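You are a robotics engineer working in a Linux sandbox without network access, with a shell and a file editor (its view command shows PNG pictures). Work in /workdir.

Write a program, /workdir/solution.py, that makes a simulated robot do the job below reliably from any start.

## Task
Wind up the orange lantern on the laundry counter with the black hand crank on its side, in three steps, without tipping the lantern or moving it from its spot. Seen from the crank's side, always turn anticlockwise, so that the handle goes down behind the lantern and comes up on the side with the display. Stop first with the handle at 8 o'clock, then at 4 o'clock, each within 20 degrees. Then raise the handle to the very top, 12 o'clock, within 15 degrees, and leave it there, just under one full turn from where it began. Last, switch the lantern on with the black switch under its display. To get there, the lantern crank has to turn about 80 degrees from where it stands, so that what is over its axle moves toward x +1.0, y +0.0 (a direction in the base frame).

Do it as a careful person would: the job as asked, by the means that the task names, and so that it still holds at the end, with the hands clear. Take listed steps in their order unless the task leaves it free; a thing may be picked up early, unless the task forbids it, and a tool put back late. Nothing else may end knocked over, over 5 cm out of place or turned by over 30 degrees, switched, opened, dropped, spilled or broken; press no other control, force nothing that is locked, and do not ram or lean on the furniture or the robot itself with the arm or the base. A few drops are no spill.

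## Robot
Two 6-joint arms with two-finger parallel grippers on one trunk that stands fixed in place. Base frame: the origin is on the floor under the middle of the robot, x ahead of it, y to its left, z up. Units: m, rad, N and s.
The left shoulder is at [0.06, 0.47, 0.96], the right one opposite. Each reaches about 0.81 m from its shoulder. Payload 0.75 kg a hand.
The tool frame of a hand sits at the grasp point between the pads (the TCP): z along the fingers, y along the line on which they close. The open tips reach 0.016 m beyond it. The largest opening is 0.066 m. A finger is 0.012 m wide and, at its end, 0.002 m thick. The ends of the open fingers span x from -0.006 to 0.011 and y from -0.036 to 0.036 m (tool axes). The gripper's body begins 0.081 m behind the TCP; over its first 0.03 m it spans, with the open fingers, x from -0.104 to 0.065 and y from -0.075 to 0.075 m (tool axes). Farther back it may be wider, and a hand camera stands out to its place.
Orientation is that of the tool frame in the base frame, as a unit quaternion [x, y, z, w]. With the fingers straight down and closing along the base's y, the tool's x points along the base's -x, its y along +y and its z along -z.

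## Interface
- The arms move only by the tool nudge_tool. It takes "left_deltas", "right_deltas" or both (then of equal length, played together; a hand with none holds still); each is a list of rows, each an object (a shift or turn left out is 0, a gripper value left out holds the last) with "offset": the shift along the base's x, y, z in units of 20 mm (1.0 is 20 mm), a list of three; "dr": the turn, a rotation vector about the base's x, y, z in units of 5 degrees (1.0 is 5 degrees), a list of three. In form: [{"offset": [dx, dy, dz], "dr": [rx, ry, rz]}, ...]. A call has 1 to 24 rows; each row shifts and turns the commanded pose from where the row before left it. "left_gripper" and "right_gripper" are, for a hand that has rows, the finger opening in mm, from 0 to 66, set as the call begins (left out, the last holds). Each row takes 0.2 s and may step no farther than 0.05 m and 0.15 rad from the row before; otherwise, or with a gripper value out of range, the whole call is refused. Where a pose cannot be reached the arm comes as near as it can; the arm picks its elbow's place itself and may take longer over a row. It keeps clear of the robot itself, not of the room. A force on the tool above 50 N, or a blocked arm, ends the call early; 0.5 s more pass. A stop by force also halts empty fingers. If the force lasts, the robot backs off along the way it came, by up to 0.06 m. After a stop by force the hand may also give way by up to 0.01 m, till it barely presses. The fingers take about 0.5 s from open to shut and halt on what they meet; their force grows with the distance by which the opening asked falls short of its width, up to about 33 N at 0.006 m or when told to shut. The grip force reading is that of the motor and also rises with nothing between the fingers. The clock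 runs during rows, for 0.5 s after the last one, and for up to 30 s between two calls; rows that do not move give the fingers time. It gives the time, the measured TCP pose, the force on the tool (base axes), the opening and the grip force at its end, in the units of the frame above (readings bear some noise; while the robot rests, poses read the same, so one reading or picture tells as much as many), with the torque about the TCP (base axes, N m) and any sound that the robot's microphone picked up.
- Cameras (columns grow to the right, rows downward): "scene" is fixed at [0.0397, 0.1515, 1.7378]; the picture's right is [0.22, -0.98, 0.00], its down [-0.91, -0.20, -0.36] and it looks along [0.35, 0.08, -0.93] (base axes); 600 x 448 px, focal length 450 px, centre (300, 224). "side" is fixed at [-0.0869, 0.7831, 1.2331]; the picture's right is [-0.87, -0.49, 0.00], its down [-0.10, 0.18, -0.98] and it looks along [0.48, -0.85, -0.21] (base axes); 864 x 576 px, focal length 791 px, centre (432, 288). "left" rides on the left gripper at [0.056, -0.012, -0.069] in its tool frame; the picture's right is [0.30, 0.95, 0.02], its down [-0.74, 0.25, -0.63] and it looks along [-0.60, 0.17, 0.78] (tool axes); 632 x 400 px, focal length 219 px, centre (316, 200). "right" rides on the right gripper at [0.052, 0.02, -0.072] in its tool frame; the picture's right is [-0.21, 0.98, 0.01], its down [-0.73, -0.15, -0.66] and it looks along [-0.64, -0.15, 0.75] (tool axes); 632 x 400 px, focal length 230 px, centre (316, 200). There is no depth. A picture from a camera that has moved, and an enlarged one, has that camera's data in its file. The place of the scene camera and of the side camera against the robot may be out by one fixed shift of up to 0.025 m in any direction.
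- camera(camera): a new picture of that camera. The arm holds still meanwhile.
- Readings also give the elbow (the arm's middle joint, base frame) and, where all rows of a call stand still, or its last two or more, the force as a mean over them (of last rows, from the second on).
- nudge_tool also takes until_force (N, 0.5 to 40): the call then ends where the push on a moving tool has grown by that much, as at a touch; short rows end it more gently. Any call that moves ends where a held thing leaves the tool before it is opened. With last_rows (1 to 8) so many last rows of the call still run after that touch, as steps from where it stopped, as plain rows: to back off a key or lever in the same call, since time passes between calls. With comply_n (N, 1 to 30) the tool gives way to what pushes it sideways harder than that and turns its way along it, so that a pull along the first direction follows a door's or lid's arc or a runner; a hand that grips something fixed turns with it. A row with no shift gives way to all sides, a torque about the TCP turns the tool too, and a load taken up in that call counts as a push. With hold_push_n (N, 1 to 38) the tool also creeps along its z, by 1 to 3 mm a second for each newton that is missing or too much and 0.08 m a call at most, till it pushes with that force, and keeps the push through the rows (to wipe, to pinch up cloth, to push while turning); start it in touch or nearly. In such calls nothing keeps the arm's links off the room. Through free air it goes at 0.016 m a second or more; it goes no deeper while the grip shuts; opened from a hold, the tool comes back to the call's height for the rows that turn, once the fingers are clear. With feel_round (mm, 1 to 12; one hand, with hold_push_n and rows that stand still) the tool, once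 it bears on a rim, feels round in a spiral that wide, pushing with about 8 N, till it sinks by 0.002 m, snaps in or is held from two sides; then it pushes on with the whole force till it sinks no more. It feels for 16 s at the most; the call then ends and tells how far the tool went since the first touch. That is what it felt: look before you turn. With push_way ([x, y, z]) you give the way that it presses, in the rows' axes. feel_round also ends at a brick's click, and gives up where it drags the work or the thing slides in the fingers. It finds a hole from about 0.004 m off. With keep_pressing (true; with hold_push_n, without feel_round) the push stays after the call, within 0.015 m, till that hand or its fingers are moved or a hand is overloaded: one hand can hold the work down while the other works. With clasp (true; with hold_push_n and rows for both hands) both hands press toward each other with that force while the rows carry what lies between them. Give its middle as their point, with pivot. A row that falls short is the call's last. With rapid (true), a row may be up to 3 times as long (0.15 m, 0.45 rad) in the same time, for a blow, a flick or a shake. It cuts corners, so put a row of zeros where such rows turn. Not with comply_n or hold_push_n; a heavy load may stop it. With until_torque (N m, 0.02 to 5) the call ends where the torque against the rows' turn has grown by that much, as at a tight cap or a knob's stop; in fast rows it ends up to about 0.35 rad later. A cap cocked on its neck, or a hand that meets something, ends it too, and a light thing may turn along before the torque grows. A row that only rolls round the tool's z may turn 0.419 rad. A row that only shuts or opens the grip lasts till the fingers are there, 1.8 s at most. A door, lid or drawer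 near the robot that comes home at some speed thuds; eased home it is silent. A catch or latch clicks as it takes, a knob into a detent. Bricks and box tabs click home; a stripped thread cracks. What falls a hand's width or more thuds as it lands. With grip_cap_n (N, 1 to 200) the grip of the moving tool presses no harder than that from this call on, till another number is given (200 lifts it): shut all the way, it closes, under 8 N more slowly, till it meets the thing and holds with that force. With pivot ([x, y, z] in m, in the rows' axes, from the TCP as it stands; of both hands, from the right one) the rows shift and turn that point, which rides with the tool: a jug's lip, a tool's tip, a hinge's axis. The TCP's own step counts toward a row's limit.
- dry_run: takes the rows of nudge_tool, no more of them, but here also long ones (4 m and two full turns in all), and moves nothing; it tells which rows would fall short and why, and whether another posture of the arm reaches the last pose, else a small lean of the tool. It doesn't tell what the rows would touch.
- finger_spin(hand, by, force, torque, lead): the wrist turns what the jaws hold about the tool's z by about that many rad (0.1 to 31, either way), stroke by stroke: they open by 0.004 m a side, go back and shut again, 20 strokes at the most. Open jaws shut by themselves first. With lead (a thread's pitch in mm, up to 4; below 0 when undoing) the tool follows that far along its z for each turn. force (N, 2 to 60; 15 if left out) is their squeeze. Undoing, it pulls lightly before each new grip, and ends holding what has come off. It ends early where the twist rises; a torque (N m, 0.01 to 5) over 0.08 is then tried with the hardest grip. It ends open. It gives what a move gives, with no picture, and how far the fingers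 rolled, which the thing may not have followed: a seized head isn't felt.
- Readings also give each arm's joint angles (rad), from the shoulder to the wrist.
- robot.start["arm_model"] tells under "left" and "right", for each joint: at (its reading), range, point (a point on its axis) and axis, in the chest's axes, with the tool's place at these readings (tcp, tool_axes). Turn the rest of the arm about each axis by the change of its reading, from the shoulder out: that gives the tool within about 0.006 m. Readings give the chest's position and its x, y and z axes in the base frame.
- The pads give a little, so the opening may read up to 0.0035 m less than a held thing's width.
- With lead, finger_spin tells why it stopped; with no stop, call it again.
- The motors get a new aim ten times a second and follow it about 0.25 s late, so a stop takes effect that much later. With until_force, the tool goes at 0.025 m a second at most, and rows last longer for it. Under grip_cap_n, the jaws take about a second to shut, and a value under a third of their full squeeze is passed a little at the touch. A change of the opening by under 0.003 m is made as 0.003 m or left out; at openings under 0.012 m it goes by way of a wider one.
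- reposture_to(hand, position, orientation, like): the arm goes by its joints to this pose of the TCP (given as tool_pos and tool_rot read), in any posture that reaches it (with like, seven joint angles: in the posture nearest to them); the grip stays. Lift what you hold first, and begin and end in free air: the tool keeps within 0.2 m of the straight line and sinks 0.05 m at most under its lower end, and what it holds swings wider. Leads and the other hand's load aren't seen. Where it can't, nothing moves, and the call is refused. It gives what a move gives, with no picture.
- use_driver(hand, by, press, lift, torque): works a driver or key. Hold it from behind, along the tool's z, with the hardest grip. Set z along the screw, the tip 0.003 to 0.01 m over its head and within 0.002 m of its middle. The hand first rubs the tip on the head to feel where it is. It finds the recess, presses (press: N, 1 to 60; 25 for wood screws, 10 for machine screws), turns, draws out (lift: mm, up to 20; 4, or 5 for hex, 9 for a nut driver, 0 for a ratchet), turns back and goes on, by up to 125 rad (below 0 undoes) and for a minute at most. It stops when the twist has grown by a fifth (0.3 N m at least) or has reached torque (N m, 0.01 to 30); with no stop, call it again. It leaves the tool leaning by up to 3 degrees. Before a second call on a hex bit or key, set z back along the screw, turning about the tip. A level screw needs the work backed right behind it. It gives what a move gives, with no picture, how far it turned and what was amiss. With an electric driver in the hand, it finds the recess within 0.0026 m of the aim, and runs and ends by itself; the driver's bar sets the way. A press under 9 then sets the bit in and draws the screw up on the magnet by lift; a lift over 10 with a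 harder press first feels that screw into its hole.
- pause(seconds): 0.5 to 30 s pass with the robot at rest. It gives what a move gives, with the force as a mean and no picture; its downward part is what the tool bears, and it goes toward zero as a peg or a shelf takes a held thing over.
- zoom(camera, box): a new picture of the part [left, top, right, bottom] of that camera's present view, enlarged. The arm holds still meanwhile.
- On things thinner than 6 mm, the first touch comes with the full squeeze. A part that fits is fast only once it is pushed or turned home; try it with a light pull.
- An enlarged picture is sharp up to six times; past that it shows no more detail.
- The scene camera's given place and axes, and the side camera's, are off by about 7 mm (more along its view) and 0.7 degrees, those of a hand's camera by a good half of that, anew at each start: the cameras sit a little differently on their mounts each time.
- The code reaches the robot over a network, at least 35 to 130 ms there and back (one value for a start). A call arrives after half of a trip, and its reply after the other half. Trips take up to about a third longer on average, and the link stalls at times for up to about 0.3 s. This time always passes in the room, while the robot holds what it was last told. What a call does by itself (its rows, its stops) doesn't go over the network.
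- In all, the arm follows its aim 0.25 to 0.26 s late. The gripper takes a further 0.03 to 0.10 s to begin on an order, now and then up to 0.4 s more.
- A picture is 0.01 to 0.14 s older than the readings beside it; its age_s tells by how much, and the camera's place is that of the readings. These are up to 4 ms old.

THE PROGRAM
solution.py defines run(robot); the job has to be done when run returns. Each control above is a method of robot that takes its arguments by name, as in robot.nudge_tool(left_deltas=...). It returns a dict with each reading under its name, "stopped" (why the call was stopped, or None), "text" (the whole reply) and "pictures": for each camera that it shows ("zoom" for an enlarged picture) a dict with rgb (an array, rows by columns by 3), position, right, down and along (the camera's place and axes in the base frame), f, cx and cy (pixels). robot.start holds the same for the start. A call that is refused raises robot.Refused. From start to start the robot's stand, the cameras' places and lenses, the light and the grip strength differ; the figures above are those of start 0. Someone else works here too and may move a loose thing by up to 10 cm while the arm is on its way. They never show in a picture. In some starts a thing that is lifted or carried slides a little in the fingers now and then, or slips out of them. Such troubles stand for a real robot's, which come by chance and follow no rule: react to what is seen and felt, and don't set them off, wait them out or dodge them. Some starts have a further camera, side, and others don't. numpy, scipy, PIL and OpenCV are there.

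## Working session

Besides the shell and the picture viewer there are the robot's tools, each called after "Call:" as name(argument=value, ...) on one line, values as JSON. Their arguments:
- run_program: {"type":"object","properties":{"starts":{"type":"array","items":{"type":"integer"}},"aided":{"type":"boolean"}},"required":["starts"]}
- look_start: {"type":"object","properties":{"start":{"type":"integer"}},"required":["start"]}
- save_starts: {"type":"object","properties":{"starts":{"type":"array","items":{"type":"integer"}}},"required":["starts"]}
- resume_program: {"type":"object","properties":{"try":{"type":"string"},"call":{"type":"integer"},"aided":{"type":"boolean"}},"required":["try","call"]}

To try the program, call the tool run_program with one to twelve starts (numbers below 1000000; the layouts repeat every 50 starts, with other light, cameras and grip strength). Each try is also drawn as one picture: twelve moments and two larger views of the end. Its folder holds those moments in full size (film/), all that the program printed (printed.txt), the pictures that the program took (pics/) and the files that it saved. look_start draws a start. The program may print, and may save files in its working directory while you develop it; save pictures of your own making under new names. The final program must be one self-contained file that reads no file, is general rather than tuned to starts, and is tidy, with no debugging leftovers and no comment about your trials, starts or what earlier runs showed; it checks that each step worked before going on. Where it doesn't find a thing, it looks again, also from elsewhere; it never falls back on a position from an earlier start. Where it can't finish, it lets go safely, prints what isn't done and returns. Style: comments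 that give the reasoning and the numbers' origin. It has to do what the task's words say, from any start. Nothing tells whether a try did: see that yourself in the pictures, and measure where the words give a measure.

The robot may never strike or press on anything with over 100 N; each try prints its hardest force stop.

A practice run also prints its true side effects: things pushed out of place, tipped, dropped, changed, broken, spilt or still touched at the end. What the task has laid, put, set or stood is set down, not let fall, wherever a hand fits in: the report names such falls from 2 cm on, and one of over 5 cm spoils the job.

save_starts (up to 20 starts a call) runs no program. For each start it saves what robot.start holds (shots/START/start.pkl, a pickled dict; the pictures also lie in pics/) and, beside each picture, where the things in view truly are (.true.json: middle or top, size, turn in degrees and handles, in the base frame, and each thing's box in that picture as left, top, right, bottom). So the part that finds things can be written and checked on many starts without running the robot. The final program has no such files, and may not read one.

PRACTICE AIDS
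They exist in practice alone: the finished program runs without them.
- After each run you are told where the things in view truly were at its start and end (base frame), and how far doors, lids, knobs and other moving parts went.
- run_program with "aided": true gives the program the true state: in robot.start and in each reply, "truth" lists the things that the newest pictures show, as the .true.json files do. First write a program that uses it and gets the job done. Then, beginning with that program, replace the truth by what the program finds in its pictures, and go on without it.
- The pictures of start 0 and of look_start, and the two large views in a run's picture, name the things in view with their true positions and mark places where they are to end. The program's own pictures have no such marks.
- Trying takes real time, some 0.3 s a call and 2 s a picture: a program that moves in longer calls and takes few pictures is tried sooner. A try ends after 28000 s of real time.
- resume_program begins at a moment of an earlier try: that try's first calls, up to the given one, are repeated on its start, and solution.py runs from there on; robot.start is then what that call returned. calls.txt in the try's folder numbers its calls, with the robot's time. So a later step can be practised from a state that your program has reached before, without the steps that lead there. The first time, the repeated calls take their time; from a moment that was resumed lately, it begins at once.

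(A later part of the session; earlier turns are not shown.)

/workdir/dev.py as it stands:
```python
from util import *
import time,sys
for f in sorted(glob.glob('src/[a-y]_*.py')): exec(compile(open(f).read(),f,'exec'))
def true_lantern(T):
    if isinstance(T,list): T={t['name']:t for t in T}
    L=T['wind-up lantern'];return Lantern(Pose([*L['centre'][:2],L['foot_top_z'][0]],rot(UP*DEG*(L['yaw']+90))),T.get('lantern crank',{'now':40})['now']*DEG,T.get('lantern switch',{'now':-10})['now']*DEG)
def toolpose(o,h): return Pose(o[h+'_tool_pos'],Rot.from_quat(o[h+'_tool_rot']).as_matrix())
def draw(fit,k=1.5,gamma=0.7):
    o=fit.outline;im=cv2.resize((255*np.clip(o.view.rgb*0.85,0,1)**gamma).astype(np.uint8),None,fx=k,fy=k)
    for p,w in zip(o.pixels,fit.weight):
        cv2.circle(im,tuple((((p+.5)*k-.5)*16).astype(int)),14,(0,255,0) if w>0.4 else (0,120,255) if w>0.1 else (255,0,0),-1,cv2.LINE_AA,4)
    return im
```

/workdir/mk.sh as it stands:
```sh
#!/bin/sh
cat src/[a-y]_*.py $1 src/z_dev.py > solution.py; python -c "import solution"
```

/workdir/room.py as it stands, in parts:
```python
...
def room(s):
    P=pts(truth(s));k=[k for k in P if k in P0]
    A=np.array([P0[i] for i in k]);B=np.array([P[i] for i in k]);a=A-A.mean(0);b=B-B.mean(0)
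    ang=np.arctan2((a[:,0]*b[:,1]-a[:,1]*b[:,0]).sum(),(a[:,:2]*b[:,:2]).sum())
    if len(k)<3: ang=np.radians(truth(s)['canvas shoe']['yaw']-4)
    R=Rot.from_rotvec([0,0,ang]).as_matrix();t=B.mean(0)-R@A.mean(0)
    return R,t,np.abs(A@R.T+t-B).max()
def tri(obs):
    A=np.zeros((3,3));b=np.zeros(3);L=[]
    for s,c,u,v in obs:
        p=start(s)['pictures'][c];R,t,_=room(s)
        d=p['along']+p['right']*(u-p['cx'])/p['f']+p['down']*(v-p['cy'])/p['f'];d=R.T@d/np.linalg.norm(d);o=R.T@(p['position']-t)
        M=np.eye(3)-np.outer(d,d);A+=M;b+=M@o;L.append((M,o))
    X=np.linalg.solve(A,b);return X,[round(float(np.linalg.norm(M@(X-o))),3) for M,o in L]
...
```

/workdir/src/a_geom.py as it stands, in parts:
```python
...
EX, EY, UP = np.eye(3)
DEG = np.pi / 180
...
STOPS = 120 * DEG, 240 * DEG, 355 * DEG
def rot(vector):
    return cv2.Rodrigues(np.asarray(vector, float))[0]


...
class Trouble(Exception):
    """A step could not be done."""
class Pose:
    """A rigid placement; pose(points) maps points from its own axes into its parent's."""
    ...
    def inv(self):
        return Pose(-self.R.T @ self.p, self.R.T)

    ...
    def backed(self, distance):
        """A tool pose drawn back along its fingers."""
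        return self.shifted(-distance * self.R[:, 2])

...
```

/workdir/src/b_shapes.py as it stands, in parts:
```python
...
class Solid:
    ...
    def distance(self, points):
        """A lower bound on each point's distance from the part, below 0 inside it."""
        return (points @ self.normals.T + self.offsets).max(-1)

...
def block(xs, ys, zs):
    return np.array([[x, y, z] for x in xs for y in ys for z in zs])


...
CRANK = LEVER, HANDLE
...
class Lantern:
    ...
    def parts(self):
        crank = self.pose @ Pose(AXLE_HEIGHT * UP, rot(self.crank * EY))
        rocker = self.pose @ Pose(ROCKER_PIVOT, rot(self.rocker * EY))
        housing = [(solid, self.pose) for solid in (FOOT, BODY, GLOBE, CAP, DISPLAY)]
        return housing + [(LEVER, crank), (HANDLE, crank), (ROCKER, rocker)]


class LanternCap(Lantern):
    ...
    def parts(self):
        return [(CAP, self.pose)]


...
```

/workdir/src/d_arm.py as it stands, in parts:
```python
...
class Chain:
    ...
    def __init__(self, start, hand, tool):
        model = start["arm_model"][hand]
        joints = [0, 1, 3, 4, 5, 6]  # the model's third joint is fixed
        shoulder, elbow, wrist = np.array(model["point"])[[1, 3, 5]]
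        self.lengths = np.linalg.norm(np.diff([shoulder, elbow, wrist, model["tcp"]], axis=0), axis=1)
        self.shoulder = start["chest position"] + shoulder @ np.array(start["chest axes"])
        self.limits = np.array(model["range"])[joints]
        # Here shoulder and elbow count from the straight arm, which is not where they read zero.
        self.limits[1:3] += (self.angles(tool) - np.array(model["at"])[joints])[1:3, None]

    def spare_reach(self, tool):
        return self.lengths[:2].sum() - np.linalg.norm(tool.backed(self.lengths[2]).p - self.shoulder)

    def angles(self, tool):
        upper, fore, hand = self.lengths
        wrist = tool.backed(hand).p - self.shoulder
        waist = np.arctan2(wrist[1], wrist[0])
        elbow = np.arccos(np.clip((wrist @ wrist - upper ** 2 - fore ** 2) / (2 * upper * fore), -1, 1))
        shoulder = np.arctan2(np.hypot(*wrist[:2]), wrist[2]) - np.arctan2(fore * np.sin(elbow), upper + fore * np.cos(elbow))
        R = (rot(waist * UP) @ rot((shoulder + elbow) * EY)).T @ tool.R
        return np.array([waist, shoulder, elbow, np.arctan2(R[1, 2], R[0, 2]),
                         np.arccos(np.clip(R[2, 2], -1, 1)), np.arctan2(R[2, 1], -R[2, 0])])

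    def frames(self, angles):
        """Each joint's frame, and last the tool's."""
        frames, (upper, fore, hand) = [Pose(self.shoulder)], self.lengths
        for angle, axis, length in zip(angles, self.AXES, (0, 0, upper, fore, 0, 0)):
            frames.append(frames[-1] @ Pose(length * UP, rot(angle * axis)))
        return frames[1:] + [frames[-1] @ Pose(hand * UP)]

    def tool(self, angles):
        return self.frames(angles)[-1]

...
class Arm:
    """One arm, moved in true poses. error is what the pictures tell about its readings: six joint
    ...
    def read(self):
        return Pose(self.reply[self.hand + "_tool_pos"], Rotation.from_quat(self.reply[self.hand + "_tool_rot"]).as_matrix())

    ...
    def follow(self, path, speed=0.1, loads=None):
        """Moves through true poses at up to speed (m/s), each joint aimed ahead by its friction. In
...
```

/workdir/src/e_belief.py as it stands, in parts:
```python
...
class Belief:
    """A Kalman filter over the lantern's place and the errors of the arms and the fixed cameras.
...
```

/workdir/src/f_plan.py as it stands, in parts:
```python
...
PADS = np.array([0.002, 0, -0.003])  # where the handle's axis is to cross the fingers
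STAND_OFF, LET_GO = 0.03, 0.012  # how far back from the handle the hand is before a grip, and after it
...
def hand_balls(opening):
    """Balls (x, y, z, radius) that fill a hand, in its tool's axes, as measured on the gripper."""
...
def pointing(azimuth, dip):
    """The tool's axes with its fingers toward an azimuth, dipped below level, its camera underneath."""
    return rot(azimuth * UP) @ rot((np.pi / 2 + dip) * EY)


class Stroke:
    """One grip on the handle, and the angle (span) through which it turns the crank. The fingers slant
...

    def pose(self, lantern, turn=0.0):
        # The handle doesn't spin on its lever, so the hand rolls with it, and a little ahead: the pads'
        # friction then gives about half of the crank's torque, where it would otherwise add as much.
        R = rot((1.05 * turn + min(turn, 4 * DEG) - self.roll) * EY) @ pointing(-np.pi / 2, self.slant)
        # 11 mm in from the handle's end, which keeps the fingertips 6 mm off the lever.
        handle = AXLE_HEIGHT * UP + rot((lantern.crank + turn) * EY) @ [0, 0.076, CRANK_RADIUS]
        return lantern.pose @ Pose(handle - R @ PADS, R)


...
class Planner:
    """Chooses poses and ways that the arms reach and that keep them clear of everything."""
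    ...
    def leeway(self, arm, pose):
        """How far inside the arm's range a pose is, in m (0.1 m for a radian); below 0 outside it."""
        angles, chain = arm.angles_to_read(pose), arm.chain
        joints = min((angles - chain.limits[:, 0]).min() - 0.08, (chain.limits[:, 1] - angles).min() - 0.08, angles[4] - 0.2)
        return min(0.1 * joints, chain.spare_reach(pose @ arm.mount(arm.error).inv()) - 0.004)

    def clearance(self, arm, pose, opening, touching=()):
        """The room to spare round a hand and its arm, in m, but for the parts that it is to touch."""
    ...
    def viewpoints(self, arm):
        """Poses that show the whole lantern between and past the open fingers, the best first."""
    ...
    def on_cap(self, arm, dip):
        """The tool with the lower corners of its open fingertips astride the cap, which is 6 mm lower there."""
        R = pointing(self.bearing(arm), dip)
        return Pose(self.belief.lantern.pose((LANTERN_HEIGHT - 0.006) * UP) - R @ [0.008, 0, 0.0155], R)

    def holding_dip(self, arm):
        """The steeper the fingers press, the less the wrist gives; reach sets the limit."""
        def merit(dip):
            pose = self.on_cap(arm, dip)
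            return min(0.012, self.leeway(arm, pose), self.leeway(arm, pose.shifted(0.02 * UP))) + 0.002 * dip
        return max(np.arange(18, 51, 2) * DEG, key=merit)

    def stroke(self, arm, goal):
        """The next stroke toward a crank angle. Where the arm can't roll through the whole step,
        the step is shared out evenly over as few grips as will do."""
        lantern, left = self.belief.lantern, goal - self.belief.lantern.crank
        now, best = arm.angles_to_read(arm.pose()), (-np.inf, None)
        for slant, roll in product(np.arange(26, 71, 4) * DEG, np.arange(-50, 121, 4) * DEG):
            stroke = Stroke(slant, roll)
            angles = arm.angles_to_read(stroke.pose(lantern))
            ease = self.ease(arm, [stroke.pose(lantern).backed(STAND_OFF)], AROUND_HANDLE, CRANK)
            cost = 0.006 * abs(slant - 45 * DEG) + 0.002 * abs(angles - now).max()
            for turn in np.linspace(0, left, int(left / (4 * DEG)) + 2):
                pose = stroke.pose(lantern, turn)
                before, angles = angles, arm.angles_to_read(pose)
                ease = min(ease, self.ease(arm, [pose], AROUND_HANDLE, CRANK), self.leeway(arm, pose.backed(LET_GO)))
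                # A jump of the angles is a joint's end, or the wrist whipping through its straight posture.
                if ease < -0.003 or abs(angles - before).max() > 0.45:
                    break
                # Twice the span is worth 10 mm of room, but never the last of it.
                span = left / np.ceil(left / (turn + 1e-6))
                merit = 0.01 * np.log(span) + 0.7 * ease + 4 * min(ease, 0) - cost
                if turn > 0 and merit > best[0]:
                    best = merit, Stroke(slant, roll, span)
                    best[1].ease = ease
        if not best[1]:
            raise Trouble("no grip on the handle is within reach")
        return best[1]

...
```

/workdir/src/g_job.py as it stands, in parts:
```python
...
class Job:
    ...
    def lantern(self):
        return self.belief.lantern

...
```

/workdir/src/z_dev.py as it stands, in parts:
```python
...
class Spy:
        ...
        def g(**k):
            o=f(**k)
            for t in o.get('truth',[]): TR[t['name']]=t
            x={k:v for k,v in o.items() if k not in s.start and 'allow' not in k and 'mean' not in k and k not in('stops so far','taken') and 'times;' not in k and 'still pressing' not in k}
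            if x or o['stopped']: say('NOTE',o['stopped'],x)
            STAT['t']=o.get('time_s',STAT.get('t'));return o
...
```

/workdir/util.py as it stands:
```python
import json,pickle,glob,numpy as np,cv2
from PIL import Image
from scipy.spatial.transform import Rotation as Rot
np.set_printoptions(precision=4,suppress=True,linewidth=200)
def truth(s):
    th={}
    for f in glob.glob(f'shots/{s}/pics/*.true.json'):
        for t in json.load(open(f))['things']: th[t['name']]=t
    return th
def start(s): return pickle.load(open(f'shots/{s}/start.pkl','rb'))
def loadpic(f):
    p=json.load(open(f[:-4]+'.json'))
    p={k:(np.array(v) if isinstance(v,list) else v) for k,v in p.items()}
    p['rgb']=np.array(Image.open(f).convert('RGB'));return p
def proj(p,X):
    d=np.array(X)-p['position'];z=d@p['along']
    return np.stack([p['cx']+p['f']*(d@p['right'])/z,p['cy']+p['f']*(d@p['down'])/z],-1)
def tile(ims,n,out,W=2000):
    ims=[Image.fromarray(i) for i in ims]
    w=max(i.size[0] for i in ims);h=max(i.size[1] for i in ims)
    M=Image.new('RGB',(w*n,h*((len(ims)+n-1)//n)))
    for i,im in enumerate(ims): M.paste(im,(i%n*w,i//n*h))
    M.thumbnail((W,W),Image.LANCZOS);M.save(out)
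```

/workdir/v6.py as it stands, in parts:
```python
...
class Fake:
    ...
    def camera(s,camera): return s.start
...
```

```bash
cd /workdir && cat v6.py | head -30; cat > p4.py <<'E'
from v6 import *
np.set_printoptions(precision=2)
for s in map(int,sys.argv[1:]):
    r=Fake(s);A={h:Arm(r,h) for h in('left','right')};B=Belief(r,A);B.lantern=true_lantern(truth(s));P=Planner(B);L=A['left']
    L.reading=P.viewpoints(L)[0];A['right'].reading=P.on_cap(A['right'],P.holding_dip(A['right']));r.start['left_opening']=0.04
    k=P.stroke(L,STOPS[0]);g=k.pose(B.lantern).backed(STAND_OFF)
    print(s,B.lantern.pose.p,'%.0f/%.0f:%.0f'%(k.slant/DEG,k.roll/DEG,k.span/DEG),L.chain.angles(L.pose()),L.chain.angles(g),[('%.0f %.0f'%(1000*P.clearance(L,x,.04),1000*P.leeway(L,x))) for x in (L.pose(),g,g.backed(.03))])
print(L.chain.limits,L.chain.lengths)
E
python p4.py 27 6 26 17 28 16 13
```

```text
from dev import *
class Fake:
    def __init__(s,n): s.start=start(n)
    def camera(s,camera): return s.start
    def zoom(s,camera,box):
        p=dict(s.start['pictures'][camera]);k=p['rgb'].shape[1]/(box[2]-box[0])
        p['rgb']=cv2.resize(p['rgb'][box[1]:box[3],box[0]:box[2]],None,fx=k,fy=k,interpolation=cv2.INTER_CUBIC);p['f']*=k;p['cx']=(p['cx']-box[0])*k;p['cy']=(p['cy']-box[1])*k
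        return {'pictures':{'zoom':p}}
if __name__=='__main__':
  import dev
  m0=dev.match;last=[]
  def m(*a,**k): r=m0(*a,**k);last.append(r);return r
  dev.match=m
  for s in range(30):
    r=Fake(s);t=time.time();B=Belief(r,{h:Arm(r,h) for h in('left','right')});last.clear();f=B.survey('scene');L=true_lantern(truth(s))
    d=lambda f:'%s %.0f q%.2f s%.0f'%(((f.thing.pose.p-L.pose.p)*1000).round(),rotvec(f.thing.pose.R@L.pose.R.T)[2]/DEG,f.quality,f.score)
    print(s,d(last[0][0]),'|',d(last[1][0]),'%.0f %.1fs'%(last[1][0].thing.crank/DEG,time.time()-t),len(last))
27 [0.42 0.02 0.89] 50/102:20 [-0.49  0.34  1.08 -0.49  1.46  1.08] [-0.42  0.94  1.25 -1.92  1.37 -2.32] ['26 66', '7 40', '-6 41']
6 [0.46 0.08 0.88] 26/114:27 [-0.57  0.06  1.48 -0.31  1.13  0.61] [-0.24  1.09  1.   -1.74  1.63 -2.24] ['25 93', '6 24', '-3 23']
26 [0.44 0.08 0.87] 46/106:27 [-0.58  0.01  1.53 -0.32  1.13  0.63] [-0.29  0.98  1.27 -1.87  1.52 -2.23] ['26 93', '3 35', '-5 36']
17 [0.4  0.12 0.88] 38/50:40 [-0.51 -0.16  1.68 -0.35  1.18  0.71] [-0.26  0.72  1.21 -1.18  1.45  2.9 ] ['29 94', '7 8', '-3 9']
28 [0.45 0.08 0.88] 30/118:40 [-0.57  0.06  1.46 -0.31  1.16  0.62] [-0.26  1.02  1.17 -1.83  1.61 -2.08] ['25 96', '1 31', '-7 31']
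16 [0.42 0.09 0.88] 50/-50:27 [-0.93 -0.09  1.57  0.07  1.11 -0.13] [-0.28  0.85  0.9  -0.98  1.81  0.84] ['54 91', '7 31', '4 23']
13 [ 0.48 -0.1   0.88] 70/102:11 [-0.78  0.61  0.74 -0.27  1.29  0.51] [-0.65  1.13  0.93 -2.36  0.89 -2.18] ['38 37', '4 21', '-6 28']
[[-3.05  3.05]
 [-1.62  1.42]
 [-0.16  2.91]
 [-3.05  3.05]
 [-1.83  2.2 ]
 [-3.05  3.05]] [0.31 0.3  0.2 ]
```

```bash
cd /workdir && python - <<'E'
p='src/d_arm.py';s=open(p).read()
s=s.replace('''        return np.array([waist, shoulder, elbow, np.arctan2(R[1, 2], R[0, 2]),
                         np.arccos(np.clip(R[2, 2], -1, 1)), np.arctan2(R[2, 1], -R[2, 0])])
''','''        bend, R = self.bend * np.arccos(np.clip(R[2, 2], -1, 1)), self.bend * R
        return np.array([waist, shoulder, elbow, np.arctan2(R[1, 2], R[0, 2]), bend, np.arctan2(R[2, 1], -R[2, 0])])
''')
s=s.replace('''        self.limits = np.array(model["range"])[joints]
''','''        self.limits = np.array(model["range"])[joints]
        self.bend = 1  # the wrist reaches each pose bent either way, with both its rolls half a turn apart
''')
open(p,'w').write(s)
p='src/f_plan.py';s=open(p).read()
s=s.replace("angles[4] - 0.2)","abs(angles[4]) - 0.2)")
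s=s.replace("def pose(self, lantern, turn=0.0):","def pose(self, lantern, turn=0.0, off=0.0):")
s=s.replace('''        R = rot((1.05 * turn + min(turn, 4 * DEG) - self.roll) * EY) @ pointing(-np.pi / 2, self.slant)
''','''        rolled = rot((1.05 * turn + min(turn, 4 * DEG) - self.roll) * EY)
        R = rolled @ pointing(-np.pi / 2, self.slant)
''')
s=s.replace("Pose(handle - R @ PADS, R)","Pose(handle - R @ PADS + off * rolled @ [0, 0.3, 0.95], R)")
s=s.replace("[stroke.pose(lantern).backed(STAND_OFF)]","[stroke.pose(lantern, off=STAND_OFF)]").replace("self.leeway(arm, pose.backed(LET_GO))","self.leeway(arm, stroke.pose(lantern, turn, LET_GO))")
open(p,'w').write(s)
E
cat > p5.py <<'E'
from v6 import *
for s in map(int,sys.argv[2:]):
    r=Fake(s);t=time.time();A={h:Arm(r,h) for h in('left','right')};B=Belief(r,A);B.lantern=true_lantern(truth(s));P=Planner(B);out=[s,int(truth(s)['wind-up lantern']['yaw']),sys.argv[1]];L=A['left']
    try:
        L.reading=P.viewpoints(L)[0];A['right'].reading=P.on_cap(A['right'],P.holding_dip(A['right']));r.start['left_opening']=0.04;L.chain.bend=int(sys.argv[1])
        for goal in STOPS:
            while B.lantern.crank<goal-.01:
                k=P.stroke(L,goal)
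                L.reading=k.pose(B.lantern,k.span,LET_GO);B.lantern.crank+=k.span;out.append('%.0f/%.0f:%.0fe%.0f'%(k.slant/DEG,k.roll/DEG,k.span/DEG,k.ease*1000))
            out.append('|')
    except (Trouble,IndexError) as e: out.append(e)
    print(*out)
E
S="20 27 13 26 17 6 28 5 11 29 3 0 9 16 10 8 7"; python p5.py 1 $S > /tmp/a.txt & python p5.py -1 $S > /tmp/b.txt; wait; cat /tmp/a.txt /tmp/b.txt | sort -s -k2,2n -k1,1n
```

```text
20 -147 1 62/98:20e10 54/94:15e6 58/90:15e3 54/82:8e1 42/54:11e7 42/54:11e8 | 42/54:20e5 42/46:20e2 42/42:20e3 42/34:20e2 42/34:20e8 46/38:20e11 | 42/42:29e9 46/38:22e11 54/38:22e12 50/46:22e12 58/46:22e12 |
20 -147 -1 42/90:40e12 42/82:40e7 | 42/54:20e5 42/50:20e0 46/46:20e1 46/42:20e1 46/42:20e5 50/42:20e12 | 54/54:29e11 54/70:43e12 50/78:43e12 |
27 -142 1 66/94:16e12 58/94:16e5 54/90:12e5 58/86:9e2 42/58:14e7 42/54:14e8 | 42/54:20e6 42/46:20e4 42/42:20e3 42/42:30e1 34/38:30e3 | 46/46:38e-0 58/46:26e8 58/46:26e9 58/54:26e10 |
27 -142 -1 38/98:40e12 42/82:40e7 | 42/54:20e6 42/46:20e4 42/42:20e3 42/38:20e1 54/46:20e5 50/38:20e6 | 62/58:29e9 62/70:43e7 58/70:43e6 |
13 -141 1 70/102:11e2 70/94:8e2 70/94:8e2 70/90:4e3 70/90:4e2 70/90:4e-1 no grip on the handle is within reach
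13 -141 -1 70/102:27e2 66/90:11e2 66/86:7e1 66/86:7e0 66/82:4e1 66/82:6e-2 66/78:4e-1 no grip on the handle is within reach
26 -138 1 46/106:27e1 46/94:18e1 46/86:12e0 38/54:24e6 | 38/50:24e10 42/46:32e1 38/34:32e2 34/30:32e5 | 26/22:23e8 26/18:18e7 26/18:18e3 26/18:11e8 26/22:15e2 26/114:29e2 |
26 -138 -1 30/98:40e11 34/78:40e9 | 38/50:24e9 42/46:32e1 42/38:21e1 34/38:21e0 42/22:11e1 38/22:11e-0 | 46/14:8e-0 42/14:4e2 42/14:4e1 42/14:4e-0 42/14:4e-1 42/14:4e-2 42/14:4e-2 42/14:4e-3 42/14:4e-3 50/10:4e-3 42/14:4e-3 54/10:4e-1 54/10:4e-3 58/10:4e-1 58/10:4e-2 no grip on the handle is within reach
17 -137 1 30/50:40e8 38/46:40e10 | 38/46:60e5 38/38:60e2 | 26/26:38e8 30/14:26e7 26/18:26e5 26/22:26e8 |
17 -137 -1 38/102:80e9 | 38/46:30e9 38/38:30e3 38/34:30e2 34/38:30e2 | 42/18:14e1 42/14:11e1 38/14:7e1 38/14:7e0 46/10:7e-0 50/10:7e0 46/10:4e3 54/10:8e-0 30/106:48e-3 |
6 -126 1 26/110:27e2 26/94:11e2 26/50:21e2 30/42:21e5 | 30/46:40e1 34/26:27e3 34/14:27e3 30/6:27e6 | 26/-2:23e7 26/-6:15e8 26/-6:15e7 26/-2:15e1 26/-2:11e3 26/2:11e0 26/6:8e3 26/6:8e1 26/10:8e2 |
6 -126 -1 26/110:80e3 | 34/34:20e6 34/30:20e6 38/22:16e5 38/18:16e3 34/14:12e3 38/10:9e2 42/6:7e1 38/6:7e1 30/6:7e-0 42/2:3e2 42/2:3e0 | 34/2:4e-0 34/2:4e-2 30/2:4e-2 no grip on the handle is within reach
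28 -125 1 26/114:27e-0 26/98:18e-1 26/38:18e6 30/34:18e8 | 30/38:40e0 38/18:27e3 38/10:27e7 34/2:27e7 | 26/-6:23e8 26/-10:18e8 26/-10:18e5 26/-10:11e8 26/-6:11e6 26/-2:11e4 26/2:11e3 26/6:11e2 |
28 -125 -1 26/114:80e-0 | 30/34:24e5 38/22:16e8 34/22:20e4 34/18:20e0 38/6:8e5 34/6:8e3 42/2:8e0 42/2:8e0 38/-2:3e4 38/-2:3e4 38/-2:3e3 | 42/-2:4e1 42/-2:4e0 42/-2:4e-1 42/-2:4e-2 70/50:4e-3 70/50:4e-2 70/50:4e-0 70/50:4e1 70/50:4e1 70/70:26e-2 70/70:18e4 70/74:18e0 70/70:9e-1 70/66:3e-0 70/66:3e-1 30/10:3e-1 |
5 -96 1 42/-38:40e4 46/-34:20e11 50/-26:20e12 | 54/-22:20e12 38/38:33e2 38/26:33e3 38/14:33e3 | 42/30:58e0 46/34:29e11 46/42:29e11 |
5 -96 -1 46/98:40e12 42/82:40e7 | 42/58:60e0 42/42:60e0 | 42/50:38e10 46/38:38e9 38/54:38e10 |
11 -93 1 50/26:80e1 | 54/-22:20e12 42/30:50e-0 42/-2:50e0 | 42/2:115e-1 |
11 -93 -1 38/102:80e6 | 42/38:60e-0 42/10:60e0 | 42/54:58e6 42/70:57e10 |
29 -92 1 62/98:27e6 62/94:27e0 42/-26:27e-0 | 50/-22:20e5 54/-22:20e5 58/-22:20e-0 54/-26:15e1 54/-30:15e1 50/34:15e3 50/34:15e9 | 46/34:19e7 50/-50:48e1 46/42:24e10 42/46:24e5 |
29 -92 -1 54/98:27e11 50/90:27e3 50/78:27e0 | 50/62:15e-0 46/-26:15e1 50/-26:11e3 50/-26:16e0 54/-26:10e1 54/-30:10e0 54/-30:10e-0 50/34:16e2 42/42:16e9 | 42/54:38e7 42/58:38e10 42/66:38e10 |
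3 -91 1 46/102:40e2 46/86:20e3 46/-26:20e9 | 54/-18:24e8 54/-22:19e4 62/-26:19e1 54/-26:19e0 54/-34:13e1 54/-38:13e2 50/34:13e11 | 50/-42:38e1 50/-50:38e2 38/102:38e7 |
3 -91 -1 50/102:40e6 46/90:40e-0 | 50/62:24e1 50/-22:16e3 50/-26:16e-0 54/-26:16e-0 54/-30:12e2 46/38:18e2 46/38:18e8 | 42/54:38e7 42/54:38e10 42/66:38e10 |
0 -89 1 46/30:80e2 | 42/26:60e0 42/10:60e0 | 42/18:115e0 |
0 -89 -1 42/42:80e0 | 42/26:60e0 42/10:60e0 | 42/50:58e6 46/74:57e11 |
9 -89 1 38/94:27e12 38/90:27e10 42/78:13e0 46/66:7e4 46/66:7e-1 | 42/42:40e0 42/30:40e0 38/38:40e5 | 38/34:38e10 42/38:38e10 42/42:38e5 |
9 -89 -1 38/98:40e12 42/82:40e7 | 42/42:40e0 42/30:40e0 38/38:40e5 | 38/34:38e10 42/38:38e10 34/46:38e9 |
16 -86 1 50/-50:27e9 54/-38:27e11 62/-26:27e12 | 62/-26:20e11 70/-26:20e4 62/-26:20e0 58/-30:15e0 58/-34:15e0 46/30:15e5 46/30:15e10 | 42/30:19e10 54/-50:48e0 42/34:24e10 42/38:24e10 |
16 -86 -1 46/102:40e7 46/86:40e2 | 50/62:24e1 42/46:48e-2 42/42:24e1 38/42:24e6 | 42/50:38e10 38/50:38e10 38/58:38e10 |
10 -51 1 54/-10:40e12 42/-6:40e10 | 46/-14:24e11 42/-10:24e4 42/-10:24e-0 42/-18:24e2 38/-22:24e7 | 38/-26:58e9 46/-50:57e11 |
10 -51 -1 26/102:80e8 | 42/58:40e0 42/38:20e3 42/34:20e2 46/38:20e6 50/42:20e12 | 26/6:115e4 |
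8 -45 1 38/102:80e9 | 34/50:40e7 34/38:40e1 42/42:40e0 | 38/46:38e9 34/-38:77e9 |
8 -45 -1 38/102:80e9 | 34/54:60e1 34/14:60e1 | 26/2:115e8 |
7 -36 1 38/102:80e9 | 38/54:40e5 38/38:27e3 38/34:27e4 34/34:27e6 | 26/42:38e8 34/-38:77e9 |
7 -36 -1 38/102:80e9 | 38/54:40e5 38/38:27e3 38/34:27e4 34/34:27e6 | 26/6:115e8 |
```

```bash
cd /workdir && cat > p6.py <<'E'
from v6 import *
def why(P,arm,pose,opening):
    lantern, balls = P.belief.lantern, hand_balls(opening);centres, radii = pose(balls[:, :3]), balls[:, 3];m=radii+0.002+0.08*np.linalg.norm(balls[:,:3],axis=1);q=arm.chain.angles(pose)
    o=P.belief.arms['right'];th=hand_balls(.066)
    shoulder, elbow, wrist = arm.chain.frames(q)[1:4]
    limb = np.vstack([shoulder(block((-0.06, 0), (-0.03, 0.03), (0.3,))), np.linspace(elbow.p, wrist.p, 5)]);x, y, z = P.room.inv()(limb).T;gaps = np.array([-0.21 - x, 0.375 + 0.34 * (0.41 - z) - y])
    c=dict(R=arm.chain.spare_reach(pose)-.004,W=.1*(2.12-q[4]),C=(centres[:,2]-lantern.pose.p[2]-m).min(),L=min((s.distance(p.inv()(centres))-m).min() for s,p in lantern.parts() if s not in CRANK),H=((cdist(centres,o.pose()(th[:,:3]))-th[:,3]).min(1)-.01-m).min(),K=(np.linalg.norm(np.maximum(gaps, 0), axis=0) + np.minimum(gaps.max(0), 0)).min()-.035)
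    for k in c:
        if c[k]<0: return k
    return '6' if abs(q[5])>2.97 else ',' if q[4]>1.75 else '.'
for s in map(int,sys.argv[1:]):
    r=Fake(s);A={h:Arm(r,h) for h in('left','right')};B=Belief(r,A);B.lantern=true_lantern(truth(s));P=Planner(B);L=A['left'];d=P.holding_dip(A['right']);A['right'].reading=P.on_cap(A['right'],d)
    print(s,truth(s)['wind-up lantern']['yaw'],B.lantern.pose.p,'dip %.0f'%(d/DEG),'crank 60 100 140 180 240 300 350; roll -40..110')
    for flip in(0,1):
      for sl in(15,25,35,45,55,65):
        row=[]
        for c in(60,100,140,180,240,300,350):
            B.lantern.crank=c*DEG;row.append(''.join(why(P,L,Stroke(sl*DEG,ro*DEG).pose(B.lantern)@Pose((.004*flip,0,0),rot(flip*np.pi*UP)),.034) for ro in range(-40,111,10)))
        print(flip,sl,' '.join(row))
E
python p6.py 6 26 3 13
```

```text
6 -126.0 [0.464 0.08  0.877] dip 36 crank 60 100 140 180 240 300 350; roll -40..110
0 15 RRRRRRRR...66... RRRRRRRR..CCCCCC RRRRRRCCCCCCCCCC RRRCCCCCCCCCCCCC CCCCCCCCCCCCCCCC ,,,,,,KKKKKKKKKK RRR,,,,...KKK...
0 25 RRRRRR.....6.... RRRRRR....6CCCCC RRRRRCCCCCCCCCCC RRRCCCCCCCCCCCCC ,,,,..KKKCCCCCCC R,,,,KKKKKKKKKKK RRRR,..KKKKKKKKK
0 35 RRRRRR....KKK..C RRRRRR....66CCCC RRRRR....CCCCCCC RRR,....CCCCCCCC R,,,.KKKKKCCCCCC RR,,.KKKKKKKKKKC RRRR,.KKKKKKKKKK
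0 45 RRRRRR.LKKKKKK.C RRRRRRLL.KKKCCCC RRRRRLL..KCCCCCC RRRRLL.KKCCCCCCC RRLLLKKKKKKCCCCC RR,,.KKKKKKKKKKC RRRR,.KKKKKKKKKK
0 55 RRRRRRLLLLKKKK.C RRRRRLLLLKKKCCCC RRRRRLLLKKCCCCCC RRRRLLLKKCCCCCCC RRLLLLKKKKKCCCCC RRRL.KKKKKKKKKKC RRRR,.KKKKKKKKKK
0 65 RRRRRRLLLLLKKKLC RRRRRLLLLLLLCCCC RRRRRLLLLLCCCCCC RRRRLLLLKKCCCCCC RRLLLLLKKKKCCCCC RRRLLLKKKKKKKKKC RRRRHHHHKKKKKKKK
1 15 RRRRRRRR........ RRRRRRRRCCCCCCCC RRRRRRCCCCCCCCCC RRRCCCCCCCCCCCCC CCCCCCCCCCCCCCCC ,,,CCCKKKKKKKKKK RRR,,,,.........
1 25 RRRRRRR......... RRRRRRRCC..CCCCC RRRRRCCCCCCCCCCC RRRCCCCCCCCCCCCC CCCCCCCCCCCCCCCC R,,,,KKKKKKKKKKK RRRR,..KKKKKKKKK
1 35 RRRRRR....KK...C RRRRRR.....CCCCC RRRRRCCCCCCCCCCC RRRCCCCCCCCCCCCC RCCC.CCCKKCCCCCC RR,,.KKKKKKKKKKC RRRR,.KKKKKKKKKK
1 45 RRRRRR..KKKKKK.C RRRRRR....KKCCCC RRRRR....KCCCCCC RRRR..CCCCCCCCCC RR,,.KKKKKKCCCCC RR,,.KKKKKKKKKKC RRRR,.KKKKKKKKKK
1 55 RRRRRRLLLKKKKK.C RRRRR...KKKKCCCC RRRRR...KKCCCCCC RRRR...KKCCCCCCC RR,..KKKKKKCCCCC RRRL.KKKKKKKKKKC RRRRLLKKKKKKKKKK
1 65 RRRRRRLLLLLLLLLC RRRRRLLLLLLLCCCC RRRRRLLLLLCCCCCC RRRRLLLLLKCCCCCC RRLLLKKKKKKCCCCC RRRLLLKKKKKKKKKC RRRRLLLLKKKKKKKK
26 -138.0 [0.442 0.08  0.872] dip 40 crank 60 100 140 180 240 300 350; roll -40..110
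0 15 RRRRRRRRRRRRRRRR RRRRRRRRRRRRRRRR RRRRRRRRRRRCCCCC RRRRRRCCCCCCCCCC RRCCCCCCCCCCCCCC RRR,,,,,,,66,,,, RRRRRR,,,,,66,,,
0 25 RRRRRRRRR..66... RRRRRRRRR..CCCCC RRRRRRRCCCCCCCCC RRRRRCCCCCCCCCCC RRR,,,,..CCCCCCC RRR,,,,..KKKKK., RRRRRR,,..66...,
0 35 RRRRRRR....6...C RRRRRRR...66CCCC RRRRRR...CCCCCCC RRRRR,..CCCCCCCC RRR,,...KKCCCCCC RRR,,,.KKKKKKKKC RRRRR,...KKKKK..
0 45 RRRRRRRL..66...C RRRRRRRL..6.CCCC RRRRRRL...CCCCCC RRRRLL...CCCCCCC RRRLL..KKKKCCCCC RRR,,.KKKKKKKKKC RRRRR,..KKKKKKK.
0 55 RRRRRRLLLLKKK..C RRRRRRLLL.6.CCCC RRRRRLLL..CCCCCC RRRRLLL..CCCCCCC RRRLLLKKKKKCCCCC RRRL,.KKKKKKKKKC RRRRR..KKKKKKKKK
0 65 RRRRRRLLLLLKK.LC RRRRRRLLLLLLCCCC RRRRRLLLLLCCCCCC RRRRLLLLKKCCCCCC RRRLLLLKKKKCCCCC RRRLLLKKKKKKKKKC RRRRRHHKKKKKKKK.
1 15 RRRRRRRRRRRRRRRR RRRRRRRRRRRRRRRR RRRRRRRRRRRRCCRR RRRRRRRCCCCCCCCC RRCCCCCCCCCCCCCC RRWCCC,,,,,,,,,, RRRRRR,,,,,,,,,,
1 25 RRRRRRRRR....... RRRRRRRRR..CCCCC RRRRRRRRCCCCCCCC RRRRRCCCCCCCCCCC RRRCCCCCCCCCCCCC RRR,,,,..KKKK.., RRRRRR,,.......,
1 35 RRRRRRR........C RRRRRRR....CCCCC RRRRRRCCCCCCCCCC RRRRRCCCCCCCCCCC RRRC,CCCKKCCCCCC RRR,,,.KKKKKKKKC RRRRR,,..KKKKK..
1 45 RRRRRRR........C RRRRRRR.....CCCC RRRRRR....CCCCCC RRRR,.CCCCCCCCCC RRR,,..KKKKCCCCC RRR,,.KKKKKKKKKC RRRRR,..KKKKKKK.
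1 55 RRRRRRLLL.KK...C RRRRRR......CCCC RRRRR.....CCCCCC RRRR,....CCCCCCC RRR,..KKKKKCCCCC RRRL,.KKKKKKKKKC RRRRRL.KKKKKKKKK
1 65 RRRRRRLLLLLLLLLC RRRRRRLLLLLLCCCC RRRRRLLLLLCCCCCC RRRRLLLLLKCCCCCC RRRLL.KKKKKCCCCC RRRLLLKKKKKKKKKC RRRRRLLLKKKKKKKK
3 -91.0 [0.455 0.078 0.878] dip 38 crank 60 100 140 180 240 300 350; roll -40..110
0 15 KKKKKKKKKKKKKKKK KKKKKKKKKKCCCCCC CCCCCCCCCCCCCCCC CCCCCCCCCCCCCCCC CCCCCCCCCCCCCCCC KKKKKKKKKKKKKKKK KKKKKKKKKKKKKKKK
0 25 KKKKKKKKKKKKKKKK KKKKKKKKKKKCCCCC CCCCKCCCCCCCCCCC CCCCCCCCCCCCCCCC KKKKKKKKKCCCCCCC KKKKKK..66..KKK. KKKKKKKK.6.KKKKK
0 35 .KKKKKKKKKKKK.KC .KKKKKKKKKK.CCCC .KKKKKKKKCCCCCCC CKKKKKKKCCCCCCCC KKKKKKK.6.CCCCCC KKKKK....6.....C KKKKKK...6......
0 45 ..KKKKKL.6.....C ...KKLLLKK..CCCC ..KKLLLK..CCCCCC ..KLLLK.6CCCCCCC KLLLL...6..CCCCC KLKK...........C KKKKK....6......
0 55 ,..KKLLLLL.....C ,..LLLLLL6..CCCC ,..LLLLL..CCCCCC ..LLLLL..CCCCCCC LLLLLL.....CCCCC LLLLHH.........C ,KK.KHH.........
0 65 RR.LLLLLLLL...LC R,.LLLLLLLLLCCCC ,.LLLLLLLLCCCCCC ,LLLLLLL..CCCCCC LLLLLLL....CCCCC LLLLLLH........C L,.HHHHHH.......
1 15 KKKCCCKKKKKKKKKK CCCCCCCCCCCCCCCC CCCCCCCCCCCCCCCC CCCCCCCCCCCCCCCC CCCCCCCCCCCCCCCC KKKCCCKKKKKKKKKK KKKKKKKKKKKKKKKK
1 25 KKKKKKKKKKKKKKKK CCCCCCCCCKKCCCCC CCCCCCCCCCCCCCCC CCCCCCCCCCCCCCCC CCCCCCCCCCCCCCCC KKKKKK......KKK. KKKKKKKK...KKKKK
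1 35 KKKKKKKKKKKKK.KC .KKKKKKKKKKCCCCC CCCCCCCCCCCCCCCC CCCCCCCCCCCCCCCC KCCCKCCC..CCCCCC KKKKK..........C KKKKKK..........
1 45 ..KKKKKKK......C ..KKKKKKKK..CCCC ..KKKKKKK.CCCCCC CCCKKKCCCCCCCCCC KKKKK......CCCCC KKKK...........C KKKKK...........
1 55 ,..KKLLLL......C ,...KK......CCCC ,..KK.....CCCCCC ...KK....CCCCCCC .KK........CCCCC LLLL...........C ,KLLLL..........
1 65 R,.LLLLLLLLLLLLC R,...LLLLLLLCCCC ,.LLLLLLLLCCCCCC LLLLLLLLL.CCCCCC LLLLL......CCCCC LLLLLL.........C LLLLLLLL........
13 -141.0 [ 0.485 -0.095  0.88 ] dip 50 crank 60 100 140 180 240 300 350; roll -40..110
0 15 RRRRRRRRRRRRRRRR RRRRRRRRRRRRRRRR RRRRRRRRRRRRRRRR RRRRRRRRRRRRRRRR RRRRRRRRRRRRRRRR RRRRRRRRRRRRRRRR RRRRRRRRRRRRRRRR
0 25 RRRRRRRRRRRRRRRR RRRRRRRRRRRRRRRR RRRRRRRRRRRRRRRR RRRRRRRRRRRRRRRR RRRRRRRRRRRRRRRR RRRRRRRRRRRRRRRR RRRRRRRRRRRRRRRR
0 35 RRRRRRRRRRRRRRRR RRRRRRRRRRRRRRRR RRRRRRRRRRRRRRRR RRRRRRRRRRRRRRRR RRRRRRRRRRRCCCCC RRRRRRRRRRRKKKKC RRRRRRRRRRRRRRRR
0 45 RRRRRRRRRRRRRRRR RRRRRRRRRRRRRRRR RRRRRRRRRRRRRRRR RRRRRRRRRRRRCCRR RRRRRRRRRKKCCCCC RRRRRRRRRKKKKKKC RRRRRRRRRRRRKKKK
0 55 RRRRRRRRRRRRRRRR RRRRRRRRRRRRRRRR RRRRRRRRRRRRCCCR RRRRRRRRRRCCCCCC RRRRRRRRKKKCCCCC RRRRRRRRRKKKKKKC RRRRRRRRRRKKKKKK
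0 65 RRRRRRRRRRR.6.LC RRRRRRRRRRRLCCCC RRRRRRRRRRCCCCCC RRRRRRRRR.CCCCCC RRRRRRRR...CCCCC RRRRRRRR...6..KC RRRRRRRRR....KK.
1 15 RRRRRRRRRRRRRRRR RRRRRRRRRRRRRRRR RRRRRRRRRRRRRRRR RRRRRRRRRRRRRRRR RRRRRRRRRRRRRRRR RRRRRRRRRRRRRRRR RRRRRRRRRRRRRRRR
1 25 RRRRRRRRRRRRRRRR RRRRRRRRRRRRRRRR RRRRRRRRRRRRRRRR RRRRRRRRRRRRRRRR RRRRRRRRRRRRRRRR RRRRRRRRRRRRRRRR RRRRRRRRRRRRRRRR
1 35 RRRRRRRRRRRRRRRR RRRRRRRRRRRRRRRR RRRRRRRRRRRRRRRR RRRRRRRRRRRRRRRR RRRRRRRRRRRRCCCR RRRRRRRRRRRRKKKR RRRRRRRRRRRRRRRR
1 45 RRRRRRRRRRRRRRRR RRRRRRRRRRRRRRRR RRRRRRRRRRRRRRRR RRRRRRRRRRRRRRRR RRRRRRRRRKKCCCCC RRRRRRRRRRKKKKKC RRRRRRRRRRRRKKK.
1 55 RRRRRRRRRRRRRRRR RRRRRRRRRRRRRRRR RRRRRRRRRRRRCCRR RRRRRRRRRRCCCCCC RRRRRRRRKKKCCCCC RRRRRRRRRKKKKKKC RRRRRRRRRRKKKKKK
1 65 RRRRRRRRRRRLLLLC RRRRRRRRRRRRCCCR RRRRRRRRRRCCCCCC RRRRRRRRR.CCCCCC RRRRRRRR.K.CCCCC RRRRRRRR......KC RRRRRRRRR.K.KKKK
```

```bash
cd /workdir && python - <<'E' > e4.py
from room import *
top=tri([(17,'side',686,135),(24,'side',631,90),(15,'side',178,159),(9,'side',816,69)])
D={}
for s in(3,6,13,26):
    R,t,e=room(s);D[int(truth(s)['wind-up lantern']['yaw'])]=((R@top[0]+t).round(4).tolist(),float(np.arctan2(R[1,0],R[0,0])+np.arctan2(.12,.99)))
print('RACK=',D)
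print('''
def hold(self):
    T,yaw=RACK[int(TR['first']['yaw'])];room=Pose(T,rot(yaw*UP));arm=self.worker;C=arm.chain;arm.error[:]=0
    def pose(q1,q2):
        e=C.shoulder[2]+.306*np.cos(q2);pitch=np.arcsin((e-1.12)/C.lengths[1]);w=C.frames([q1,q2,np.pi/2+pitch-q2,0,0,0])[3].p;R=pointing(q1-30*DEG,-45*DEG)@rot(np.pi*UP);return Pose(w+R[:,2]*C.lengths[2],R)
    def gap(q1,q2):
        B=room.inv()(C.frames([q1,q2,0,0,0,0])[1](block((-.06,0),(-.03,.03),(.3,))));h=np.linspace(0,.4,81);return cdist(B,np.c_[0*h,.34*h,-h]).min()-.035
    def safe(q2,g): return next((q for q in np.arange(-1.2,0,.005) if gap(q,q2)<g),0)
    base=min(safe(q2,.045) for q2 in np.arange(.2,1.2,.05))
    q=C.angles(pose(base,0.1));q0=C.angles(arm.pose());arm.follow([C.tool(q0+(q-q0)*t-np.sin(np.pi*t)*np.array([0,0,.3,0,0,0])) for t in np.linspace(0,1,25)],.2)
    for q2 in(.45,.6,.75,.9,1.05,1.2):
        arm.follow([pose(base,q2)],.1);tw=lambda:np.array(self.robot.camera(camera='scene') and TR['hand towel']['centre']);t0=tw();hit=None
        for q1 in safe(q2,.045)+np.arange(20)*.012:
            if q1>base+.3: break
            arm.follow([pose(q1,q2)],.06);hit=[k for k in arm.reply if 'leant' in k]
            if hit: break
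        print('P',q2,(C.angles(arm.reading)[:2]*1000).round(),'gap %.0f'%(1000*gap(*C.angles(arm.reading)[:2])),hit and hit[0][9:20]+hit[0][-5:],(tw()-t0)*1000)
        arm.follow([pose(base,q2)],.1)
    raise Trouble('x')
Job.hold=hold
def go(self,arm,goal,*a,**k):
    q=arm.chain.angles(goal);q0=arm.chain.angles(arm.pose())
    if arm.hand=='left':
        arm.follow([arm.chain.tool(q0+(q-q0)*t-np.sin(np.pi*t)*np.array([0,.2,0,0,0,0])) for t in np.linspace(0,1,25)],.2)
Job.go=go;Job.look=lambda *a:0
''')
E
./mk.sh e4.py
```

```text
(no output)
```

Call:
run_program(starts=[3,6,13], aided=true)

```text
start 3: the program ran to its end; ended at 115 s after 99 calls; force stops 0; side effects: none; picture: runs/018_start3/film.png
truly, at the start (base frame, m): lantern crank middle [0.478, 0.138, 0.984], turned to 40.0 degrees (shut 0.0, open 360.0); lantern switch middle [0.406, 0.079, 0.923], turned to -10.0 degrees (shut -10.0, open 10.0); wind-up lantern middle [0.455, 0.078, 0.989], turned -91.0 degrees; canvas shoe middle [0.448, -0.257, 0.915], turned 0.0 degrees; hand towel middle [0.49, 0.571, 0.939], its own corners [[0.32, 0.538, 0.822], [0.641, 0.568, 0.811], [0.652, 0.584, 0.843], [0.336, 0.586, 0.823]], 12% lying open; tea towel middle [0.63, 0.495, 1.192], its own corners [[0.487, 0.484, 1.089], [0.76, 0.486, 1.098], [0.768, 0.516, 1.09], [0.496, 0.504, 1.1]], 12% lying open; shoe dryer button middle [0.552, -0.289, 0.898], slid to -0.0 (shut 0.0, open 0.003)
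truly, at the end (base frame, m): lantern crank middle [0.478, 0.138, 0.984], turned to 40.0 degrees (shut 0.0, open 360.0); lantern switch middle [0.406, 0.079, 0.923], turned to -10.0 degrees (shut -10.0, open 10.0); wind-up lantern middle [0.455, 0.078, 0.989], turned -91.0 degrees; canvas shoe middle [0.448, -0.257, 0.915], turned 0.0 degrees; tea towel middle [0.628, 0.496, 1.191], its own corners [[0.486, 0.486, 1.088], [0.755, 0.484, 1.097], [0.764, 0.516, 1.09], [0.496, 0.505, 1.099]], 12% lying open; succulent middle [0.855, 0.139, 0.927], turned 23.0 degrees; shoe dryer button middle [0.552, -0.289, 0.898], slid to -0.0 (shut 0.0, open 0.003)
truly, parts that move: lantern crank turns from 0 (shut) to 360 (open) degrees: 40 at the start, 40 to 40 on the way, 40 at the end; lantern switch turns from -10 (shut) to 10 (open) degrees: -10 at the start, -10 to -10 on the way, -10 at the end; shoe dryer button slides from 0 (shut) to 3 (open) mm: -0 at the start, -0 to -0 on the way, -0 at the end
P 0.45 [-150.  451.] gap 28 [] [0. 0. 0.]
P 0.6 [-225.  601.] gap 18 forearm leao 5 N [-1.  1.  0.]
P 0.75 [-276.  751.] gap 24 upper arm lo 6 N [0. 0. 0.]
P 0.9 [-162.  902.] gap 15 upper arm lo 6 N [0. 0. 0.]
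P 1.05 [-119. 1049.] gap 33 [] [0. 0. 0.]
P 1.2 [-423. 1211.] gap 121 None [0. 0. 0.]
Not done: x
{'tilt': 0, 'back': 0, 'top': 40.0, 'shift': 0, 'yaw': 0, 't': 115.1} || crank 40.0 sw -10.0 d[0 0] yaw +0 tilt 0

start 6: the program ran to its end; ended at 90 s after 81 calls; force stops 0; side effects: none; picture: runs/018_start6/film.png
truly, at the start (base frame, m): lantern crank middle [0.518, 0.116, 0.983], turned to 40.0 degrees (shut 0.0, open 360.0); lantern switch middle [0.425, 0.109, 0.922], turned to -10.0 degrees (shut -10.0, open 10.0); wind-up lantern middle [0.464, 0.08, 0.988], turned -126.0 degrees; canvas shoe middle [0.471, -0.258, 0.914], turned 3.0 degrees; shoe dryer button middle [0.576, -0.285, 0.897], slid to -0.0 (shut 0.0, open 0.003)
truly, at the end (base frame, m): lantern crank middle [0.518, 0.116, 0.983], turned to 40.0 degrees (shut 0.0, open 360.0); lantern switch middle [0.425, 0.109, 0.922], turned to -10.0 degrees (shut -10.0, open 10.0); wind-up lantern middle [0.464, 0.08, 0.988], turned -126.0 degrees; canvas shoe middle [0.471, -0.258, 0.914], turned 3.0 degrees; shoe dryer button middle [0.576, -0.285, 0.897], slid to -0.0 (shut 0.0, open 0.003); succulent middle [0.859, 0.157, 0.93], turned 26.0 degrees; tea towel middle [0.616, 0.502, 1.191], its own corners [[0.473, 0.484, 1.088], [0.747, 0.499, 1.097], [0.752, 0.529, 1.09], [0.482, 0.504, 1.099]], 12% lying open; shoe dryer middle [0.731, -0.158, 0.947], turned -84.0 degrees
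truly, parts that move: lantern crank turns from 0 (shut) to 360 (open) degrees: 40 at the start, 40 to 40 on the way, 40 at the end; lantern switch turns from -10 (shut) to 10 (open) degrees: -10 at the start, -10 to -10 on the way, -10 at the end; shoe dryer button slides from 0 (shut) to 3 (open) mm: -0 at the start, -0 to -0 on the way, -0 at the end
P 0.45 [-270.  450.] gap 23 forearm leao 5 N [0. 0. 0.]
P 0.6 [-398.  602.] gap 35 upper arm lo 5 N [0. 0. 0.]
P 0.75 [-384.  752.] gap 28 upper arm lo 4 N [0. 0. 0.]
P 0.9 [-230.  895.] gap 19 upper arm lo 4 N [0. 0. 0.]
P 1.05 [-510. 1043.] gap 97 None [0. 0. 0.]
P 1.2 [-511. 1186.] gap 127 None [0. 0. 0.]
Not done: x
{'tilt': 0, 'back': 0, 'top': 40.0, 'shift': 0, 'yaw': 0, 't': 90.2} || crank 40.0 sw -10.0 d[0 0] yaw +0 tilt 0

start 13: the program ran to its end; ended at 78 s after 70 calls; force stops 0; side effects: none; picture: runs/018_start13/film.png
truly, at the start (base frame, m): lantern crank middle [0.546, -0.074, 0.987], turned to 40.0 degrees (shut 0.0, open 360.0); lantern switch middle [0.454, -0.057, 0.925], turned to -10.0 degrees (shut -10.0, open 10.0); wind-up lantern middle [0.485, -0.095, 0.991], turned -141.0 degrees; canvas shoe middle [0.421, -0.443, 0.917], turned -8.0 degrees; shoe dryer button middle [0.519, -0.49, 0.9], slid to -0.0 (shut 0.0, open 0.003); hand towel middle [0.583, 0.37, 0.942], its own corners [[0.41, 0.362, 0.824], [0.732, 0.345, 0.814], [0.746, 0.36, 0.846], [0.433, 0.407, 0.825]], 12% lying open
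truly, at the end (base frame, m): lantern crank middle [0.546, -0.074, 0.987], turned to 40.0 degrees (shut 0.0, open 360.0); lantern switch middle [0.454, -0.057, 0.925], turned to -10.0 degrees (shut -10.0, open 10.0); wind-up lantern middle [0.485, -0.095, 0.991], turned -141.0 degrees; canvas shoe middle [0.421, -0.443, 0.917], turned -8.0 degrees; tea towel middle [0.71, 0.275, 1.194], its own corners [[0.568, 0.285, 1.091], [0.834, 0.245, 1.099], [0.848, 0.275, 1.093], [0.581, 0.303, 1.102]], 12% lying open; shoe dryer button middle [0.519, -0.49, 0.9], slid to -0.0 (shut 0.0, open 0.003)
truly, parts that move: lantern crank turns from 0 (shut) to 360 (open) degrees: 40 at the start, 40 to 40 on the way, 40 at the end; lantern switch turns from -10 (shut) to 10 (open) degrees: -10 at the start, -10 to -10 on the way, -10 at the end; shoe dryer button slides from 0 (shut) to 3 (open) mm: -0 at the start, -0 to -0 on the way, -0 at the end
P 0.45 [-691.  418.] gap 145 None [0. 0. 0.]
P 0.6 [-692.  600.] gap 99 None [0. 0. 0.]
P 0.75 [-695.  744.] gap 69 None [0. 0. 0.]
P 0.9 [-502.  899.] gap 26 forearm leao 4 N [0. 0. 0.]
P 1.05 [-552. 1048.] gap 14 forearm leao 7 N [0. 0. 0.]
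P 1.2 [-569. 1200.] gap 16 upper arm lo 5 N [0. 0. 0.]
Not done: x
{'tilt': 0, 'back': 0, 'top': 40.0, 'shift': 0, 'yaw': 0, 't': 77.5} || crank 40.0 sw -10.0 d[0 0] yaw +0 tilt 0
```

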